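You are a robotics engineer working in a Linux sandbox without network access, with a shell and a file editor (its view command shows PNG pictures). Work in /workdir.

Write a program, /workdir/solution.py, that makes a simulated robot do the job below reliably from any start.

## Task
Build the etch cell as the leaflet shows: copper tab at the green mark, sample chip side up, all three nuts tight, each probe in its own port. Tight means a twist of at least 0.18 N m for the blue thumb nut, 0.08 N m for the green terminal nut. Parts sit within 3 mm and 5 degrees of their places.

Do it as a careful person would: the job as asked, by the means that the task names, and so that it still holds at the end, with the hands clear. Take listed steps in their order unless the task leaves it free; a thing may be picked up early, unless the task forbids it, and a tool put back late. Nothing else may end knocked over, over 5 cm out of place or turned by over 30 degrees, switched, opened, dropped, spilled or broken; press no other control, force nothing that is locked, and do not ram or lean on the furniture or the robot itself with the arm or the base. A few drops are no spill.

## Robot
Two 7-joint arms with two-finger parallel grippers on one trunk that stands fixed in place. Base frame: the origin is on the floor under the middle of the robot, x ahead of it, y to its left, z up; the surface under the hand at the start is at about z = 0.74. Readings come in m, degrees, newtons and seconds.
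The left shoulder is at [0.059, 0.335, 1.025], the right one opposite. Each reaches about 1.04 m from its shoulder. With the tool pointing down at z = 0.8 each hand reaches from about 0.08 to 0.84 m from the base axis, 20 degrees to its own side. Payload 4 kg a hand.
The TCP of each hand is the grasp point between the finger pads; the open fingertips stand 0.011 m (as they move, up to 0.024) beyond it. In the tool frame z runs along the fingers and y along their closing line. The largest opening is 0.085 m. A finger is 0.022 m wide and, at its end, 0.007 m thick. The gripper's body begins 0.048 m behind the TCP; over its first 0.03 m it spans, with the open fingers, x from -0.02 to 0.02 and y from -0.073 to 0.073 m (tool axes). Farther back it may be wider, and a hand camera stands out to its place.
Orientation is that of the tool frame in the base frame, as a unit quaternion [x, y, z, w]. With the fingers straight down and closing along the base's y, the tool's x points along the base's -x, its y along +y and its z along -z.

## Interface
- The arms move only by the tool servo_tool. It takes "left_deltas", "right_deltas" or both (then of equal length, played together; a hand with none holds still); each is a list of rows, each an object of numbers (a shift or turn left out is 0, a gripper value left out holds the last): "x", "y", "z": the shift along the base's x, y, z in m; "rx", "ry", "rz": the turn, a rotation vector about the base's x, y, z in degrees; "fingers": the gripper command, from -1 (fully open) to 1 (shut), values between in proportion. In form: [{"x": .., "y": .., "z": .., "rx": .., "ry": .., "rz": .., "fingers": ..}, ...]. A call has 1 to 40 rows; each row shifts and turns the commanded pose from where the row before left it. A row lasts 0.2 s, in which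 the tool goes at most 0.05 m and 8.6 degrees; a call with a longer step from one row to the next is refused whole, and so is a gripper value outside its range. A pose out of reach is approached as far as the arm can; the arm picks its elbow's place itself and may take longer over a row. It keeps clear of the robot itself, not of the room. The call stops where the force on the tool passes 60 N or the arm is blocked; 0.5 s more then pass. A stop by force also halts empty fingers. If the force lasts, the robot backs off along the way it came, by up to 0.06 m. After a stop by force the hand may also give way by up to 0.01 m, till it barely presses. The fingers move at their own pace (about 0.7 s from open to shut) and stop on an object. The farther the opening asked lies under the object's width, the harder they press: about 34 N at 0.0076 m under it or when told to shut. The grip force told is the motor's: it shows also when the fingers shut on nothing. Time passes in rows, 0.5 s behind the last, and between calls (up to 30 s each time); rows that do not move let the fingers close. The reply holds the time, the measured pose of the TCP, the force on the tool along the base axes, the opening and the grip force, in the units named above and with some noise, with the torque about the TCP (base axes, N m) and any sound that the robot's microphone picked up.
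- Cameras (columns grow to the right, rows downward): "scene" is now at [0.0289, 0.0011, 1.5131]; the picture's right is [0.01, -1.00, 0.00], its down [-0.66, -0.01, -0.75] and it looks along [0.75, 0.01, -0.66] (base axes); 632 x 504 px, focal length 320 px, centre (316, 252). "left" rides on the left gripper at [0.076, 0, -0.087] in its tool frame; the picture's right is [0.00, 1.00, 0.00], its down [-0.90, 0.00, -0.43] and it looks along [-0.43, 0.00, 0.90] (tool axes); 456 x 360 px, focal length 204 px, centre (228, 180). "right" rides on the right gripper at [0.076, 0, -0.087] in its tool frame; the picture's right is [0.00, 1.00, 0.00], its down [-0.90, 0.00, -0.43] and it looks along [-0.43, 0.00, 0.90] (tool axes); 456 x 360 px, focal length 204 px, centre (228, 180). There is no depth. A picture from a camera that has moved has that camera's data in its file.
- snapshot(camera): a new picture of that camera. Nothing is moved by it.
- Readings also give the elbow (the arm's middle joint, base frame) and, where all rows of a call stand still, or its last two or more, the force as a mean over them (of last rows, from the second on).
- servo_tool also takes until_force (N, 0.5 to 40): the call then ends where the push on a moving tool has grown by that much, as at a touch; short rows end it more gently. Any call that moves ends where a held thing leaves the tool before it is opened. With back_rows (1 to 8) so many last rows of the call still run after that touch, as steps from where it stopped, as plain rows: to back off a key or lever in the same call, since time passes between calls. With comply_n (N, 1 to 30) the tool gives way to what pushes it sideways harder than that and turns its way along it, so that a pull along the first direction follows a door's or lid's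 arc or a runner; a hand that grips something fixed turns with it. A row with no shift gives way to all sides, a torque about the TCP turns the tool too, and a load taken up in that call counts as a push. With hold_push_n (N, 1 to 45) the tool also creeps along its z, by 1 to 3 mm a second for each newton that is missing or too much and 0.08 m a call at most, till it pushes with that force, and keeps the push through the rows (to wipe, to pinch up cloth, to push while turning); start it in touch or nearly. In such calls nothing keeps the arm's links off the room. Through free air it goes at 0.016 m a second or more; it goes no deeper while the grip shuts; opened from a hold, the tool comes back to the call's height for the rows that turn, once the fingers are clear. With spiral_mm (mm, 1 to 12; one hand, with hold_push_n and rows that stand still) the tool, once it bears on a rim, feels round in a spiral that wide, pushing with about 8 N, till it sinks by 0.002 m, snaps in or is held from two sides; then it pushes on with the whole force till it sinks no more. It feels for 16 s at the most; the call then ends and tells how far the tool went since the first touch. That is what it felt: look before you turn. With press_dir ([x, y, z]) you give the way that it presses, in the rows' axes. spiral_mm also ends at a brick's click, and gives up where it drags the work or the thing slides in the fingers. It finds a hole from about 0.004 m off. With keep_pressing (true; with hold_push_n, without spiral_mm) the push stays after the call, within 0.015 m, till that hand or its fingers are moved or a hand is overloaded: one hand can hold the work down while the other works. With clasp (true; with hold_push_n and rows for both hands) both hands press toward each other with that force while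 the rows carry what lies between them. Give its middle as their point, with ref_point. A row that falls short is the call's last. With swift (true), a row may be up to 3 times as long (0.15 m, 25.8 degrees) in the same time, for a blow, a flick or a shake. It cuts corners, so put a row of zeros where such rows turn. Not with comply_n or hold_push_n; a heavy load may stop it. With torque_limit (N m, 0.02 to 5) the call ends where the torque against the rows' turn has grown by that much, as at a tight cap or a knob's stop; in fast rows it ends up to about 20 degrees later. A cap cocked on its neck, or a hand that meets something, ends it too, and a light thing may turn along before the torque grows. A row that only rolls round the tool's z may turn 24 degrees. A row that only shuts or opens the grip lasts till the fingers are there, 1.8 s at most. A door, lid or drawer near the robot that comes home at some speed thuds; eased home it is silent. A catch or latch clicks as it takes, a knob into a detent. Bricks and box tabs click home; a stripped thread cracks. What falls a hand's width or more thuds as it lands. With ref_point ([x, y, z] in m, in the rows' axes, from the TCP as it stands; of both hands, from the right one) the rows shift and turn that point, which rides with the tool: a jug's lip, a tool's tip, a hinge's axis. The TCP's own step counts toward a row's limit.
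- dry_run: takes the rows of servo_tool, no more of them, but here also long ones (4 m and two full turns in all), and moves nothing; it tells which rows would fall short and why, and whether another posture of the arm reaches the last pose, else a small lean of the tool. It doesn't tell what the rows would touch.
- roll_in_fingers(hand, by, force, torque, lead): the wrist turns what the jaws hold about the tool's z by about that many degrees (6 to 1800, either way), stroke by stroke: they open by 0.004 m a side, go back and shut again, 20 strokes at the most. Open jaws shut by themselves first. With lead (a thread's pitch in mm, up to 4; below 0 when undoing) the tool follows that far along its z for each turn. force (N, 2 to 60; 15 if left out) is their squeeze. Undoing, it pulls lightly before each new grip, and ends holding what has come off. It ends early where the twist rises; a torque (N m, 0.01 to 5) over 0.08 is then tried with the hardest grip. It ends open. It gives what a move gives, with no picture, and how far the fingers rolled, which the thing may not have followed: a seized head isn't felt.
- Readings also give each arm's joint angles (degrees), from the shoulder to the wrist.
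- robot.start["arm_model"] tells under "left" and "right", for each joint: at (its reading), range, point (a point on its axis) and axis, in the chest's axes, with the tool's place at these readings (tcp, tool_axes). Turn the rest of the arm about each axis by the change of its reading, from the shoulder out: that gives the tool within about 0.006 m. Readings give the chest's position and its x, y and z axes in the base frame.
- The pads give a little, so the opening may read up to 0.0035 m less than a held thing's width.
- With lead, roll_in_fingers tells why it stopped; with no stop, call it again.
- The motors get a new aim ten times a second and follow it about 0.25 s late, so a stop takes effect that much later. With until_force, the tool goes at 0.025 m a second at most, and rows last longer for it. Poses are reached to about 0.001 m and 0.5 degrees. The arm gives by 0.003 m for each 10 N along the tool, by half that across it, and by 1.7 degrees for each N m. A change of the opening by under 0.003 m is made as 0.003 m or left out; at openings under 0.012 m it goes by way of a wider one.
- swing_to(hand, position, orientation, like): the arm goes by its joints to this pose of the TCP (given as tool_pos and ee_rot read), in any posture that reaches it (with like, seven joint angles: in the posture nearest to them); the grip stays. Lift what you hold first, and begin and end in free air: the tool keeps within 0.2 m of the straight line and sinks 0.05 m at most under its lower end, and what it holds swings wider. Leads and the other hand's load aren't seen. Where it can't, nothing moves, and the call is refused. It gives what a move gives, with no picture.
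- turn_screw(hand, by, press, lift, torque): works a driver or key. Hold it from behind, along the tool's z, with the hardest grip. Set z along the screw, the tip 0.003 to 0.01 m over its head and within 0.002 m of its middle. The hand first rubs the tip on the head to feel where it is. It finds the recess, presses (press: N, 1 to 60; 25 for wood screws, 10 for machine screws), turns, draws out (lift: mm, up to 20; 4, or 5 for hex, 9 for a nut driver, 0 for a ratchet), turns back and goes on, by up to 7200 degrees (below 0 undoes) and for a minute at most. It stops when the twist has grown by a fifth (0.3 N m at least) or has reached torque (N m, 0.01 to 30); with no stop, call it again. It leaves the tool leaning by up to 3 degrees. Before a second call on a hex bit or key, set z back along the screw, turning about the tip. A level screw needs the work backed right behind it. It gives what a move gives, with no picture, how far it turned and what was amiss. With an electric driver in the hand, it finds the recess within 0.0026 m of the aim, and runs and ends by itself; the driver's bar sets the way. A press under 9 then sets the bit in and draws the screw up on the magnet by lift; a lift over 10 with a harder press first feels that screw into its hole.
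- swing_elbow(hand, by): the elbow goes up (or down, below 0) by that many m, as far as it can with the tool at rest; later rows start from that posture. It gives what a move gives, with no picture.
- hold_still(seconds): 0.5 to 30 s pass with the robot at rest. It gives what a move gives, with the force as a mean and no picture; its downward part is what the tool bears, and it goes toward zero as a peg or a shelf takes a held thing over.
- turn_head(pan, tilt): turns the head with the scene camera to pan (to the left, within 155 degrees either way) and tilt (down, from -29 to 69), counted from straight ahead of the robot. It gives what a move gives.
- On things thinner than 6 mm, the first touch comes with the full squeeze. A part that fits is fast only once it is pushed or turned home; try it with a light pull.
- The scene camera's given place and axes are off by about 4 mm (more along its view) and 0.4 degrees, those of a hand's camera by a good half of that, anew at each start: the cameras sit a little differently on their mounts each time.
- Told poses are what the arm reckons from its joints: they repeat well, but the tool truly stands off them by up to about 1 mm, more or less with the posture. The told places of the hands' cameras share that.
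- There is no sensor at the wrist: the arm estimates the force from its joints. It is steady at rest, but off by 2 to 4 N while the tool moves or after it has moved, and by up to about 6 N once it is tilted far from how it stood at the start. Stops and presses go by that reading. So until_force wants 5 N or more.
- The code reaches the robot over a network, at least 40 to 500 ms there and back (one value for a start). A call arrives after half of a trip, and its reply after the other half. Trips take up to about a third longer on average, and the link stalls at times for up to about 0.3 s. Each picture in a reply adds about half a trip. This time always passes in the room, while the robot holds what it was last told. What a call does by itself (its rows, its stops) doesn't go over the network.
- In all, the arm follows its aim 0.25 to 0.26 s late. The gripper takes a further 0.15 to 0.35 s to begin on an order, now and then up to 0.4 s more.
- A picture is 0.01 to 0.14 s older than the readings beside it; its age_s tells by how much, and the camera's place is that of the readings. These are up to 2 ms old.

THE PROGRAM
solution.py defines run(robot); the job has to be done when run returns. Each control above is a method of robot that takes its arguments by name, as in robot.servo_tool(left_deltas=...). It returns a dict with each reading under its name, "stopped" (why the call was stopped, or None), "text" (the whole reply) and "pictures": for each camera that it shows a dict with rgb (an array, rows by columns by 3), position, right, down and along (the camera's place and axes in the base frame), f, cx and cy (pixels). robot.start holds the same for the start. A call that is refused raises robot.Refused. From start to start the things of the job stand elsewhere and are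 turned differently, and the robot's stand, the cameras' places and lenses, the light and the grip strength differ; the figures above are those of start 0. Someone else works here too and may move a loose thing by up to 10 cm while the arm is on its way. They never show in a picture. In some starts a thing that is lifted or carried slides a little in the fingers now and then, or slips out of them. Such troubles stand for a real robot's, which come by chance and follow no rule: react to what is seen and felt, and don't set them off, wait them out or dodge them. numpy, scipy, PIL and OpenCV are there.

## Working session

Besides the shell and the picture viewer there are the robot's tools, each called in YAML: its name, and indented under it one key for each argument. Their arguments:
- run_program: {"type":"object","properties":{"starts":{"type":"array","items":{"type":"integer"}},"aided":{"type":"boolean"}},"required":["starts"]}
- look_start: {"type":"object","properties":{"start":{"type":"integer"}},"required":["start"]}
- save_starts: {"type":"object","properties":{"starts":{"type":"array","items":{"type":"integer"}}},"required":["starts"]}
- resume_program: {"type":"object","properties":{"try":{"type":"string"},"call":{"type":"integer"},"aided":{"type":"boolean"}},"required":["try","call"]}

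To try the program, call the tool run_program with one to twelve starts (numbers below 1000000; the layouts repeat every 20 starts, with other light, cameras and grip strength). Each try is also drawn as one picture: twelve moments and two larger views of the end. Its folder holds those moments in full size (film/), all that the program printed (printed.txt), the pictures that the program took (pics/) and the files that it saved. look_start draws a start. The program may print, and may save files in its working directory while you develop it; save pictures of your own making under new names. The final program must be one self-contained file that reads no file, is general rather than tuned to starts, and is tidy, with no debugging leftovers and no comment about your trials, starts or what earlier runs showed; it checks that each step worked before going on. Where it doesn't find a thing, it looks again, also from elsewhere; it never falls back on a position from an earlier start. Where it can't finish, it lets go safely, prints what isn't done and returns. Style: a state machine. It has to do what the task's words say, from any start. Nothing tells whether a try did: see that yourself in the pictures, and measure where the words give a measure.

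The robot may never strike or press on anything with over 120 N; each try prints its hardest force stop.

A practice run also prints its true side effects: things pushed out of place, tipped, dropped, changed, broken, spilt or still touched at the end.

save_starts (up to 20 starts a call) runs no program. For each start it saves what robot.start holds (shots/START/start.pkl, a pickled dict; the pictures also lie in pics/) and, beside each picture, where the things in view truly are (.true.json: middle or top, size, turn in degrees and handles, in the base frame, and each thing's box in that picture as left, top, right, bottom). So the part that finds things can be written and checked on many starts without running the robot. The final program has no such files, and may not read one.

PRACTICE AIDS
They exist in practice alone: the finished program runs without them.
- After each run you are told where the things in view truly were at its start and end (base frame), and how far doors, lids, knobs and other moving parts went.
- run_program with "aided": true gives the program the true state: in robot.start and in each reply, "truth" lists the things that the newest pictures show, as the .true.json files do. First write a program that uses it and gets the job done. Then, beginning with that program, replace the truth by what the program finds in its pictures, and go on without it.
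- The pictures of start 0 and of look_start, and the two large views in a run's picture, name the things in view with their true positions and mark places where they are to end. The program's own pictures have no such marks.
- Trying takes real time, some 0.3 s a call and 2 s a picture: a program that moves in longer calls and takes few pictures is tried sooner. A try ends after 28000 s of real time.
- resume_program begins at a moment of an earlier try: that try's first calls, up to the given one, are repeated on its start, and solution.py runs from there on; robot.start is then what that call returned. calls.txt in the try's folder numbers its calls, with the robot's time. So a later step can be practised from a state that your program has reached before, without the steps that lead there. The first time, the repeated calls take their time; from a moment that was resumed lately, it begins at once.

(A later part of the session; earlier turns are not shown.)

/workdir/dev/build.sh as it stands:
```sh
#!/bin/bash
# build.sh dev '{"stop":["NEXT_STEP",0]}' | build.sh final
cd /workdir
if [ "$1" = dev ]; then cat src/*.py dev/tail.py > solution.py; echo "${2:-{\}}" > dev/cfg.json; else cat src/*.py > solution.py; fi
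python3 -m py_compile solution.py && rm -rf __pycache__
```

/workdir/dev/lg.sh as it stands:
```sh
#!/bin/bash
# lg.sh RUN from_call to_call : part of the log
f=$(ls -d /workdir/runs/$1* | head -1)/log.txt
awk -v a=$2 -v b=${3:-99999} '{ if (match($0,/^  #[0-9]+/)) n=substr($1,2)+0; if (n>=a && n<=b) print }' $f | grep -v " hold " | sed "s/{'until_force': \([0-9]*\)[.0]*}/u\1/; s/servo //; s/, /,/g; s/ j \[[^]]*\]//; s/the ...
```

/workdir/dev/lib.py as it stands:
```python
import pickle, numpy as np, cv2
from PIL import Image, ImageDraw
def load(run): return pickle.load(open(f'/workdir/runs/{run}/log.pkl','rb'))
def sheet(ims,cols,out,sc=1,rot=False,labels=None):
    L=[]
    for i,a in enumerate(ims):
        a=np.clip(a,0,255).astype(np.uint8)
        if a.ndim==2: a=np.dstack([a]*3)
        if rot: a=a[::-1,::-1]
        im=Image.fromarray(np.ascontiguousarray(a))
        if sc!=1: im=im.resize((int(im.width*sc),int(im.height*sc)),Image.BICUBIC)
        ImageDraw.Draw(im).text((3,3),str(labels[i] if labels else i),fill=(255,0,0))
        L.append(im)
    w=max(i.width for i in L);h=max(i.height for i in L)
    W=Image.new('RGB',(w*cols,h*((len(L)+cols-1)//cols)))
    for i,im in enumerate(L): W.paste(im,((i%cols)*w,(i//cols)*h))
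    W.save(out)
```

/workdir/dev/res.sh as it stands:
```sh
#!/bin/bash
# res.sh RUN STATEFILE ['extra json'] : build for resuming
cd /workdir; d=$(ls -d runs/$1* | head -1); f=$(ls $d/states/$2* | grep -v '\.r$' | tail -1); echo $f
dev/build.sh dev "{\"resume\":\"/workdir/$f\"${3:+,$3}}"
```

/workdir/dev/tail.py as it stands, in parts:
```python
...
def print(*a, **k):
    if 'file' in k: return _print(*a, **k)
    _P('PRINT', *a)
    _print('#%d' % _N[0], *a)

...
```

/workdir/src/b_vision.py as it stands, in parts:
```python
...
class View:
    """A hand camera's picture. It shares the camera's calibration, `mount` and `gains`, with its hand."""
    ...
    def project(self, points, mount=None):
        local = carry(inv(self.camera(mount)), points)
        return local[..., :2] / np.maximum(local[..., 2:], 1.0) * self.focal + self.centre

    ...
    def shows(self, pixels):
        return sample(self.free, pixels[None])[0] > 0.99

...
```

resume_program:
  try: "031_start99"
  call: 203

```text
start 99: the program ran to its end; ended at 492 s after 65 calls; force stops 0; side effects: none; picture: runs/032_start99/film.png
truly, at the start (base frame, m): etch cell base middle [0.634, -0.037, 0.779], turned -94.0 degrees; copper contact plate middle [0.571, 0.235, 0.765], turned -90.0 degrees; beige sample plate middle [0.672, 0.235, 0.761], turned -90.0 degrees; purple chip sample middle [0.525, 0.155, 0.753], turned -90.0 degrees; black seal plate middle [0.75, 0.235, 0.758], turned -90.0 degrees; white cell body middle [0.685, -0.295, 0.775], turned -90.0 degrees; orange spacer ring middle [0.577, -0.326, 0.75], turned -66.0 degrees; orange spacer ring middle [0.536, -0.26, 0.75], turned 127.0 degrees; grey cell lid middle [0.595, -0.233, 0.756],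 turned -90.0 degrees; red counter electrode middle [0.762, -0.317, 0.787], turned -90.0 degrees; blue reference electrode middle [0.762, -0.229, 0.787], turned -90.0 degrees; black heat probe middle [0.762, -0.361, 0.787], turned -90.0 degrees; yellow gas tube middle [0.762, -0.273, 0.787], turned -90.0 degrees; blue thumb nut middle [0.535, -0.323, 0.756], turned 90.0 degrees; blue thumb nut middle [0.519, -0.379, 0.756], turned 31.0 degrees; green terminal nut middle [0.48, 0.265, 0.748], turned 158.0 degrees
truly, at the end (base frame, m): etch cell base middle [0.634, -0.037, 0.779], turned -94.0 degrees; copper contact plate middle [0.61, -0.036, 0.77], turned -94.0 degrees; beige sample plate middle [0.633, -0.037, 0.771], turned -94.0 degrees; purple chip sample middle [0.634, -0.037, 0.771], turned -90.0 degrees; black seal plate middle [0.634, -0.037, 0.779], turned -93.0 degrees; white cell body middle [0.685, -0.295, 0.775], turned -90.0 degrees; orange spacer ring middle [0.577, -0.326, 0.75], turned -66.0 degrees; orange spacer ring middle [0.536, -0.26, 0.75], turned 127.0 degrees; grey cell lid middle [0.595, -0.233, 0.756], turned -90.0 degrees; red counter electrode middle [0.762, -0.317, 0.787], turned -90.0 degrees; blue reference electrode middle [0.762, -0.229, 0.787], turned -90.0 degrees; black heat probe middle [0.762, -0.361, 0.787], turned -90.0 degrees; yellow gas tube middle [0.762, -0.273, 0.787], turned -90.0 degrees; blue thumb nut middle [0.535, -0.323, 0.756], turned 90.0 degrees; blue thumb nut middle [0.519, -0.379, 0.756], turned 31.0 degrees; green terminal nut middle [0.48, 0.265, 0.748], turned 158.0 degrees
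#211 black seal plate: looking for it
#226 black seal plate: the fingers did not get hold of it
steps done 4 calls 268 real 110 cpu 5 MB 112
```

```bash
cd /workdir/dev; ./lg.sh 032_start99 0 240 130 | grep -v "^    patch\|^    round\|dry\|^    any\|found\|q0.[0-4]" | head -50; ./res.sh 031_start89 0886_RECOVER '"stop":["NEXT_STEP",13]'
```

```text
== RECOVER black seal plate call 203 real 0
== NEXT_STEP black seal plate call 203 real 0
== LOCATE black seal plate call 203 real 0
  #204 t384 swing l n0  pos [419.5,520.1,980.8] F [0.9,-0.2,0.5] open 0.0 gf 17 
  #205 t385 r n1  pos [420.3,-520.5,980.1] F [-0.4,0.3,-0.3] open 85.3 gf 0 
  #206 t390 r n20  pos [649.5,-13.8,874.5] F [-0.2,-2.5,0.5] open 85.3 gf 0 
  #209 t395 r n16  pos [639.1,-7.3,874.5] F [-0.2,-0.2,0.1] open 85.3 gf 0 
    edge base [211] q0.67 [632.9 -36.6 740.1 y-93.7 t0.0] d(-0.15 0.17 0.12 | 0.0 0.0 -0.1)
    edge base [211] q0.67 [632.9 -36.6 740.1 y-93.7 t0.0] d(-0.16 0.17 0.12 | 0.0 0.0 -0.1)
    edge base [208,211] q0.50 [734.8 -39.6 740.7 y89.1 t0.0] d(0.40 -0.76 0.71 | 0.0 0.0 1.1)
    edge base [208,211] q0.66 [632.9 -36.6 740.2 y-93.7 t0.0] d(-0.19 0.16 0.33 | 0.0 0.0 -0.1)
== SEARCH black seal plate call 211 real 14
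PRINT black seal plate: looking for it
    edge black seal plate [208,211] q0.96 [697.3 -3.8 760.8 y86.5 t0.0] d(0.21 0.74 8.83 | 0.0 0.0 -1.5)
    edge black seal plate [208,211] q0.96 [697.2 -3.7 760.9 y86.5 t0.6] d(0.23 0.77 8.87 | 0.6 0.0 -1.5)
    edge black seal plate [208,211] q0.96 [697.2 -3.7 760.9 y86.5 t0.6] d(0.02 0.02 0.04 | 0.6 0.0 -0.0)
    edge black seal plate [208,211] q0.62 [698.3 13.4 760.7 y86.5 t0.0] d(-6.61 -0.54 8.74 | 0.0 0.0 -1.5)
    edge black seal plate [208,211] q0.62 [698.2 13.1 760.9 y86.5 t1.5] d(-6.89 -0.49 8.93 | 1.5 0.1 -1.5)
    edge black seal plate [208,211] q0.61 [698.2 12.8 760.8 y86.5 t1.0] d(-0.56 0.02 0.04 | 1.0 0.1 0.0)
    edge black seal plate [208,211] q0.61 [698.3 13.0 760.8 y86.5 t1.2] d(-5.27 -0.50 10.33 | 1.0 14.2 -1.6)
    edge black seal plate [208,211] q0.62 [698.3 13.0 760.8 y86.5 t1.2] d(-7.02 -0.50 8.82 | 1.2 0.1 -1.5)
    edge black seal plate [208,211] q0.62 [698.3 12.9 760.8 y86.5 t1.1] d(-8.38 -0.50 6.92 | 1.3 -13.9 -1.3)
    edge black seal plate [208,211] q0.52 [702.8 86.7 760.6 y86.5 t0.0] d(2.68 -0.69 8.64 | 0.0 0.0 -1.5)
    edge black seal plate [208,211] q0.53 [702.7 87.6 760.9 y86.6 t1.4] d(0.91 0.11 0.25 | 1.4 0.0 0.0)
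    edge black seal plate [208,211] q0.54 [702.7 87.6 760.9 y86.6 t1.4] d(5.04 -0.60 7.81 | 1.2 14.0 -1.6)
== LOCATE black seal plate call 211 real 16
  #212 t401 r n1  pos [639.1,-7.1,874.4] F [-0.2,-0.2,0.0] open 85.3 gf 0 
  #213 t404 r n10  pos [696.2,2.6,887.0] F [-2.1,-0.7,-0.3] open 85.3 gf 0 
  #216 t410 r n17  pos [687.0,0.7,886.9] F [-0.4,-1.8,1.1] open 85.3 gf 0 
    edge black seal plate [215,218] q0.95 [697.3 -3.7 760.5 y86.5 t0.0] d(0.04 -0.01 -0.33 | 0.0 0.0 -0.0)
    edge black seal plate [215,218] q0.98 [697.3 -3.6 760.5 y86.5 t0.4] d(0.14 -0.02 -0.41 | 0.4 0.3 -0.0)
    edge black seal plate [215,218] q0.98 [697.3 -3.6 760.5 y86.5 t0.4] d(0.10 -0.00 -0.09 | 0.4 0.3 -0.0)
== CHOOSE black seal plate call 218 real 26
== PICK black seal plate call 219 real 26
    plan right seat grip (1.80 0.00 -23.06 | 7.9 0.0 -179.8) take [697.2 -5.4 783.5 y-93.5 t5.0] leave [632.8 -38.4 799.3 y-93.7 t
  #220 t413 r n1  pos [687.0,0.7,886.9] F [-0.6,-2.0,1.0] open 54.5 gf 0 
  #221 t417 r n16  pos [697.1,-5.9,814.3] F [-1.1,-0.7,0.8] open 54.5 gf 0 
    edge black seal plate [223] q0.97 [697.2 -3.7 760.5 y86.5 t0.0] d(-0.13 0.13 0.00 | 0.0 0.0 0.0)
  #224 t421 r n7 u7 pos [697.6,-5.6,788.7] F [-2.6,-0.7,2.9] open 54.5 gf 1 
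  #225 t422 r n4 u7 pos [698.2,-5.8,788.4] F [-2.0,-1.3,9.2] open 55.1 gf 1 
  #226 t428 r n1  pos [698.0,-4.3,789.1] F [-2.0,-0.5,10.1] open 0.0 gf 13 
== RECOVER black seal plate call 226 real 46
  #227 t429 r n1  pos [698.0,-4.8,788.0] F [-0.5,0.2,1.9] open 53.9 gf 0 
  #228 t431 r n4 u7 pos [697.5,-6.2,793.6] F [-1.0,0.8,-0.2] open 53.9 gf 0 
  #229 t432 r n4  pos [696.7,-5.9,869.1] F [-1.1,1.1,1.5] open 53.9 gf 0 
== NEXT_STEP black seal plate call 229 real 52
== LOCATE black seal plate call 229 real 52
  #230 t434 r n1  pos [697.1,-6.0,869.1] F [-0.8,0.9,1.2] open 85.3 gf 0 
  #231 t437 r n11  pos [699.2,0.1,887.3] F [-1.8,-1.7,0.9] open 85.3 gf 0 
  #234 t443 r n17  pos [688.2,3.2,887.3] F [-1.5,-0.9,1.6] open 85.3 gf 0 
runs/031_start89/states/0886_RECOVER
```

resume_program:
  try: "031_start89"
  call: 886

```text
start 89: the program ran to its end; ended at 2508 s after 139 calls; force stops 0; side effects: none; picture: runs/033_start89/film.png
truly, at the start (base frame, m): etch cell base middle [0.65, -0.071, 0.779], turned -89.0 degrees; copper contact plate middle [0.523, 0.217, 0.76], turned 0.0 degrees; beige sample plate middle [0.667, 0.233, 0.761], turned -86.0 degrees; purple chip sample middle [0.525, 0.144, 0.753], turned -86.0 degrees; black seal plate middle [0.745, 0.238, 0.758], turned -86.0 degrees; white cell body middle [0.685, -0.345, 0.775], turned -90.0 degrees; orange spacer ring middle [0.599, -0.382, 0.75], turned 55.0 degrees; grey cell lid middle [0.595, -0.283, 0.756], turned -90.0 degrees; red counter electrode middle [0.762, -0.367, 0.787], turned -90.0 degrees; blue reference electrode middle [0.762, -0.279, 0.787], turned -90.0 degrees; black heat probe middle [0.762, -0.411, 0.787], turned -90.0 degrees; yellow gas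 tube middle [0.762, -0.323, 0.787], turned -90.0 degrees; blue thumb nut middle [0.535, -0.373, 0.756], turned 90.0 degrees; blue thumb nut middle [0.535, -0.431, 0.756], turned 90.0 degrees; green terminal nut middle [0.515, 0.303, 0.756], turned 94.0 degrees; probe parts board middle [0.64, -0.345, 0.767], turned -90.0 degrees
truly, at the end (base frame, m): etch cell base middle [0.65, -0.071, 0.779], turned -89.0 degrees; copper contact plate middle [0.626, -0.071, 0.77], turned -89.0 degrees; beige sample plate middle [0.65, -0.07, 0.771], turned -89.0 degrees; white cell body middle [0.65, -0.071, 0.808], turned -90.0 degrees; grey cell lid middle [0.649, -0.07, 0.838], turned -90.0 degrees; red counter electrode middle [0.762, -0.367, 0.787], turned -90.0 degrees; blue reference electrode middle [0.762, -0.279, 0.787], turned -90.0 degrees; black heat probe middle [0.649, -0.081, 0.839], turned -161.0 degrees; yellow gas tube middle [0.649, -0.105, 0.839], turned -31.0 degrees; blue thumb nut middle [0.648, 0.015, 0.806], turned 106.0 degrees; blue thumb nut middle [0.651, -0.157, 0.806], turned 90.0 degrees; green terminal nut middle [0.594, -0.071, 0.774], turned -20.0 degrees; etch cell leaflet middle [0.913, -0.081, 0.873], turned -92.0 degrees; probe parts board middle [0.64, -0.345, 0.767], turned -90.0 degrees; plate parts board middle [0.635, 0.231, 0.748], turned -86.0 degrees
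#922 black probe: looking for it
#947 black probe: it is no longer where it was seen
steps done 13 calls 1025 real 315 cpu 44 MB 144
```

```bash
cd /workdir/dev; ./build.sh dev '{}'; ./lg.sh 033_start89 915 950 140 | grep "^==\|PRINT\|plan\|q0.[7-9]\|q1.0" | grep -v "base\|tray\|lid" | head -20
```

```text
== SEARCH black probe call 922 real 64
PRINT black probe: looking for it
    any black probe [935,932,929] q0.85 [753.3 -162.2 767.9 y-35.9 t90.3] d(46.74 -31.64 68.86 | -107.3 34.2 106.8)
== LOCATE black probe call 935 real 99
    any black probe [942,939] q0.85 [753.2 -162.1 767.5 y144.4 t87.1] d(45.47 -32.35 55.92 | -103.5 33.8 108.9)
== CHOOSE black probe call 942 real 112
== PICK black probe call 943 real 127
    plan right spot grip (17.58 0.00 -53.00 | -0.0 -90.0 -0.0) take [710.4 -130.9 787.9 y143.8 t0.0] leave [488.5 2.6 764.6 y-60.0 t0.0]
PRINT black probe: it is no longer where it was seen
== RECOVER black probe call 947 real 135
== NEXT_STEP black probe call 950 real 138
== LOCATE black probe call 950 real 138
```

save_starts:
  starts: [200,201,202,203,204,205,206,207,208,209,210,211,212,213,214,215,216,217,218,219]

```text
shots/200: start.pkl, pics/000_scene.true.json, pics/000_right.true.json, pics/000_left.true.json
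shots/201: start.pkl, pics/000_scene.true.json, pics/000_right.true.json, pics/000_left.true.json
shots/202: start.pkl, pics/000_scene.true.json, pics/000_right.true.json, pics/000_left.true.json
shots/203: start.pkl, pics/000_scene.true.json, pics/000_right.true.json, pics/000_left.true.json
shots/204: start.pkl, pics/000_scene.true.json, pics/000_right.true.json, pics/000_left.true.json
shots/205: start.pkl, pics/000_scene.true.json, pics/000_right.true.json, pics/000_left.true.json
shots/206: start.pkl, pics/000_scene.true.json, pics/000_right.true.json, pics/000_left.true.json
shots/207: start.pkl, pics/000_scene.true.json, pics/000_right.true.json, pics/000_left.true.json
shots/208: start.pkl, pics/000_scene.true.json, pics/000_right.true.json, pics/000_left.true.json
shots/209: start.pkl, pics/000_scene.true.json, pics/000_right.true.json, pics/000_left.true.json
shots/210: start.pkl, pics/000_scene.true.json, pics/000_right.true.json, pics/000_left.true.json
shots/211: start.pkl, pics/000_scene.true.json, pics/000_right.true.json, pics/000_left.true.json
shots/212: start.pkl, pics/000_scene.true.json, pics/000_right.true.json, pics/000_left.true.json
shots/213: start.pkl, pics/000_scene.true.json, pics/000_right.true.json, pics/000_left.true.json
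shots/214: start.pkl, pics/000_scene.true.json, pics/000_right.true.json, pics/000_left.true.json
shots/215: start.pkl, pics/000_scene.true.json, pics/000_right.true.json, pics/000_left.true.json
shots/216: start.pkl, pics/000_scene.true.json, pics/000_right.true.json, pics/000_left.true.json
shots/217: start.pkl, pics/000_scene.true.json, pics/000_right.true.json, pics/000_left.true.json
shots/218: start.pkl, pics/000_scene.true.json, pics/000_right.true.json, pics/000_left.true.json
shots/219: start.pkl, pics/000_scene.true.json, pics/000_right.true.json, pics/000_left.true.json
```

save_starts:
  starts: [220,221,222,223,224,225,226,227,228,229,230,231,232,233,234,235,236,237,238,239]

```text
shots/220: start.pkl, pics/000_scene.true.json, pics/000_right.true.json, pics/000_left.true.json
shots/221: start.pkl, pics/000_scene.true.json, pics/000_right.true.json, pics/000_left.true.json
shots/222: start.pkl, pics/000_scene.true.json, pics/000_right.true.json, pics/000_left.true.json
shots/223: start.pkl, pics/000_scene.true.json, pics/000_right.true.json, pics/000_left.true.json
shots/224: start.pkl, pics/000_scene.true.json, pics/000_right.true.json, pics/000_left.true.json
shots/225: start.pkl, pics/000_scene.true.json, pics/000_right.true.json, pics/000_left.true.json
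shots/226: start.pkl, pics/000_scene.true.json, pics/000_right.true.json, pics/000_left.true.json
shots/227: start.pkl, pics/000_scene.true.json, pics/000_right.true.json, pics/000_left.true.json
shots/228: start.pkl, pics/000_scene.true.json, pics/000_right.true.json, pics/000_left.true.json
shots/229: start.pkl, pics/000_scene.true.json, pics/000_right.true.json, pics/000_left.true.json
shots/230: start.pkl, pics/000_scene.true.json, pics/000_right.true.json, pics/000_left.true.json
shots/231: start.pkl, pics/000_scene.true.json, pics/000_right.true.json, pics/000_left.true.json
shots/232: start.pkl, pics/000_scene.true.json, pics/000_right.true.json, pics/000_left.true.json
shots/233: start.pkl, pics/000_scene.true.json, pics/000_right.true.json, pics/000_left.true.json
shots/234: start.pkl, pics/000_scene.true.json, pics/000_right.true.json, pics/000_left.true.json
shots/235: start.pkl, pics/000_scene.true.json, pics/000_right.true.json, pics/000_left.true.json
shots/236: start.pkl, pics/000_scene.true.json, pics/000_right.true.json, pics/000_left.true.json
shots/237: start.pkl, pics/000_scene.true.json, pics/000_right.true.json, pics/000_left.true.json
shots/238: start.pkl, pics/000_scene.true.json, pics/000_right.true.json, pics/000_left.true.json
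shots/239: start.pkl, pics/000_scene.true.json, pics/000_right.true.json, pics/000_left.true.json
```

save_starts:
  starts: [240,241,242,243,244,245,246,247,248,249,250,251,252,253,254,255,256,257,258,259]

```text
shots/240: start.pkl, pics/000_scene.true.json, pics/000_right.true.json, pics/000_left.true.json
shots/241: start.pkl, pics/000_scene.true.json, pics/000_right.true.json, pics/000_left.true.json
shots/242: start.pkl, pics/000_scene.true.json, pics/000_right.true.json, pics/000_left.true.json
shots/243: start.pkl, pics/000_scene.true.json, pics/000_right.true.json, pics/000_left.true.json
shots/244: start.pkl, pics/000_scene.true.json, pics/000_right.true.json, pics/000_left.true.json
shots/245: start.pkl, pics/000_scene.true.json, pics/000_right.true.json, pics/000_left.true.json
shots/246: start.pkl, pics/000_scene.true.json, pics/000_right.true.json, pics/000_left.true.json
shots/247: start.pkl, pics/000_scene.true.json, pics/000_right.true.json, pics/000_left.true.json
shots/248: start.pkl, pics/000_scene.true.json, pics/000_right.true.json, pics/000_left.true.json
shots/249: start.pkl, pics/000_scene.true.json, pics/000_right.true.json, pics/000_left.true.json
shots/250: start.pkl, pics/000_scene.true.json, pics/000_right.true.json, pics/000_left.true.json
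shots/251: start.pkl, pics/000_scene.true.json, pics/000_right.true.json, pics/000_left.true.json
shots/252: start.pkl, pics/000_scene.true.json, pics/000_right.true.json, pics/000_left.true.json
shots/253: start.pkl, pics/000_scene.true.json, pics/000_right.true.json, pics/000_left.true.json
shots/254: start.pkl, pics/000_scene.true.json, pics/000_right.true.json, pics/000_left.true.json
shots/255: start.pkl, pics/000_scene.true.json, pics/000_right.true.json, pics/000_left.true.json
shots/256: start.pkl, pics/000_scene.true.json, pics/000_right.true.json, pics/000_left.true.json
shots/257: start.pkl, pics/000_scene.true.json, pics/000_right.true.json, pics/000_left.true.json
shots/258: start.pkl, pics/000_scene.true.json, pics/000_right.true.json, pics/000_left.true.json
shots/259: start.pkl, pics/000_scene.true.json, pics/000_right.true.json, pics/000_left.true.json
```

save_starts:
  starts: [260,261,262,263,264,265,266,267,268,269,270,271,272,273,274,275,276,277,278,279]

```text
shots/260: start.pkl, pics/000_scene.true.json, pics/000_right.true.json, pics/000_left.true.json
shots/261: start.pkl, pics/000_scene.true.json, pics/000_right.true.json, pics/000_left.true.json
shots/262: start.pkl, pics/000_scene.true.json, pics/000_right.true.json, pics/000_left.true.json
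shots/263: start.pkl, pics/000_scene.true.json, pics/000_right.true.json, pics/000_left.true.json
shots/264: start.pkl, pics/000_scene.true.json, pics/000_right.true.json, pics/000_left.true.json
shots/265: start.pkl, pics/000_scene.true.json, pics/000_right.true.json, pics/000_left.true.json
shots/266: start.pkl, pics/000_scene.true.json, pics/000_right.true.json, pics/000_left.true.json
shots/267: start.pkl, pics/000_scene.true.json, pics/000_right.true.json, pics/000_left.true.json
shots/268: start.pkl, pics/000_scene.true.json, pics/000_right.true.json, pics/000_left.true.json
shots/269: start.pkl, pics/000_scene.true.json, pics/000_right.true.json, pics/000_left.true.json
shots/270: start.pkl, pics/000_scene.true.json, pics/000_right.true.json, pics/000_left.true.json
shots/271: start.pkl, pics/000_scene.true.json, pics/000_right.true.json, pics/000_left.true.json
shots/272: start.pkl, pics/000_scene.true.json, pics/000_right.true.json, pics/000_left.true.json
shots/273: start.pkl, pics/000_scene.true.json, pics/000_right.true.json, pics/000_left.true.json
shots/274: start.pkl, pics/000_scene.true.json, pics/000_right.true.json, pics/000_left.true.json
shots/275: start.pkl, pics/000_scene.true.json, pics/000_right.true.json, pics/000_left.true.json
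shots/276: start.pkl, pics/000_scene.true.json, pics/000_right.true.json, pics/000_left.true.json
shots/277: start.pkl, pics/000_scene.true.json, pics/000_right.true.json, pics/000_left.true.json
shots/278: start.pkl, pics/000_scene.true.json, pics/000_right.true.json, pics/000_left.true.json
shots/279: start.pkl, pics/000_scene.true.json, pics/000_right.true.json, pics/000_left.true.json
```

```bash
cd /workdir/dev; cat > scr.py <<'E'
from core import *
rows=[]
for s in range(200,280):
    st=pickle.load(open(f'../shots/{s}/start.pkl','rb'))
    for h in ('left','right'):
        p=st['pictures'][h]; v=View(p,1000*np.array(st[h+'_tool_pos']),np.zeros(6),np.ones(3,np.float32),85); raw=np.float32(p['rgb'])
        P=np.array(list(product(range(330,440,10),range(-300,301,15),(740,)))); px=v.project(P); ok=v.shows(px); px=np.int32(px[ok])
        c=np.median(raw[px[:,1],px[:,0]],axis=0)
        hp=(raw-cv2.GaussianBlur(raw,(0,0),1.5))[px[:,1],px[:,0],2]; noise=1.48*np.median(abs(hp))
        g=raw.mean(axis=2); gr=lambda a:np.hypot(cv2.Sobel(a,cv2.CV_32F,1,0),cv2.Sobel(a,cv2.CV_32F,0,1))
        a,b=gr(g),gr(cv2.GaussianBlur(g,(0,0),2)); sharp=np.percentile(a[200:],99)/np.percentile(b[200:],99)
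        dark=np.median(raw[345:,190:270])
        rows.append((s,h=='right',c[1],c[0]/c[1],c[2]/c[1],noise,sharp,p['f'],dark))
R=np.array(rows,float)
for i,n in list(enumerate(['','','bright','r/g','b/g','noise','sharp','f','dark']))[2:]:
    o=np.argsort(R[:,i]); f=lambda k:'%d%s %.2f'%(R[k,0],'LR'[int(R[k,1])],R[k,i])
    print(n,'median %.2f'%np.median(R[:,i]),'low',[f(k) for k in o[:5]],'high',[f(k) for k in o[::-1][:5]])
E
python3 scr.py
```

```text
bright median 204.00 low ['266L 159.00', '212R 162.00', '255R 169.00', '213R 171.00', '237L 176.00'] high ['250R 254.00', '264R 253.00', '248R 249.00', '270R 245.00', '244R 241.00']
r/g median 1.02 low ['214L 0.94', '206L 0.94', '212R 0.96', '266R 0.98', '200L 0.98'] high ['254L 1.09', '257L 1.09', '267L 1.09', '265R 1.08', '277L 1.07']
b/g median 0.88 low ['259L 0.84', '278L 0.84', '264L 0.85', '229R 0.85', '237L 0.85'] high ['270R 0.94', '277R 0.94', '206L 0.93', '214L 0.93', '250R 0.93']
noise median 1.15 low ['202R 0.53', '223L 0.56', '264L 0.56', '268R 0.59', '247R 0.60'] high ['268L 2.44', '230L 2.32', '279R 2.16', '223R 2.16', '245L 2.13']
sharp median 2.49 low ['264L 1.82', '213L 1.83', '231R 1.86', '219R 1.88', '228L 1.89'] high ['263R 3.24', '260R 3.17', '274L 3.13', '243R 3.11', '212R 3.10']
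f median 204.30 low ['200L 204.30', '200R 204.30', '201L 204.30', '201R 204.30', '202L 204.30'] high ['279R 204.30', '279L 204.30', '278R 204.30', '278L 204.30', '277R 204.30']
dark median 28.00 low ['212R 19.00', '268R 21.00', '209L 22.00', '210L 22.00', '266L 22.00'] high ['250R 40.00', '244R 37.00', '270R 36.00', '250L 36.00', '242R 35.00']
```

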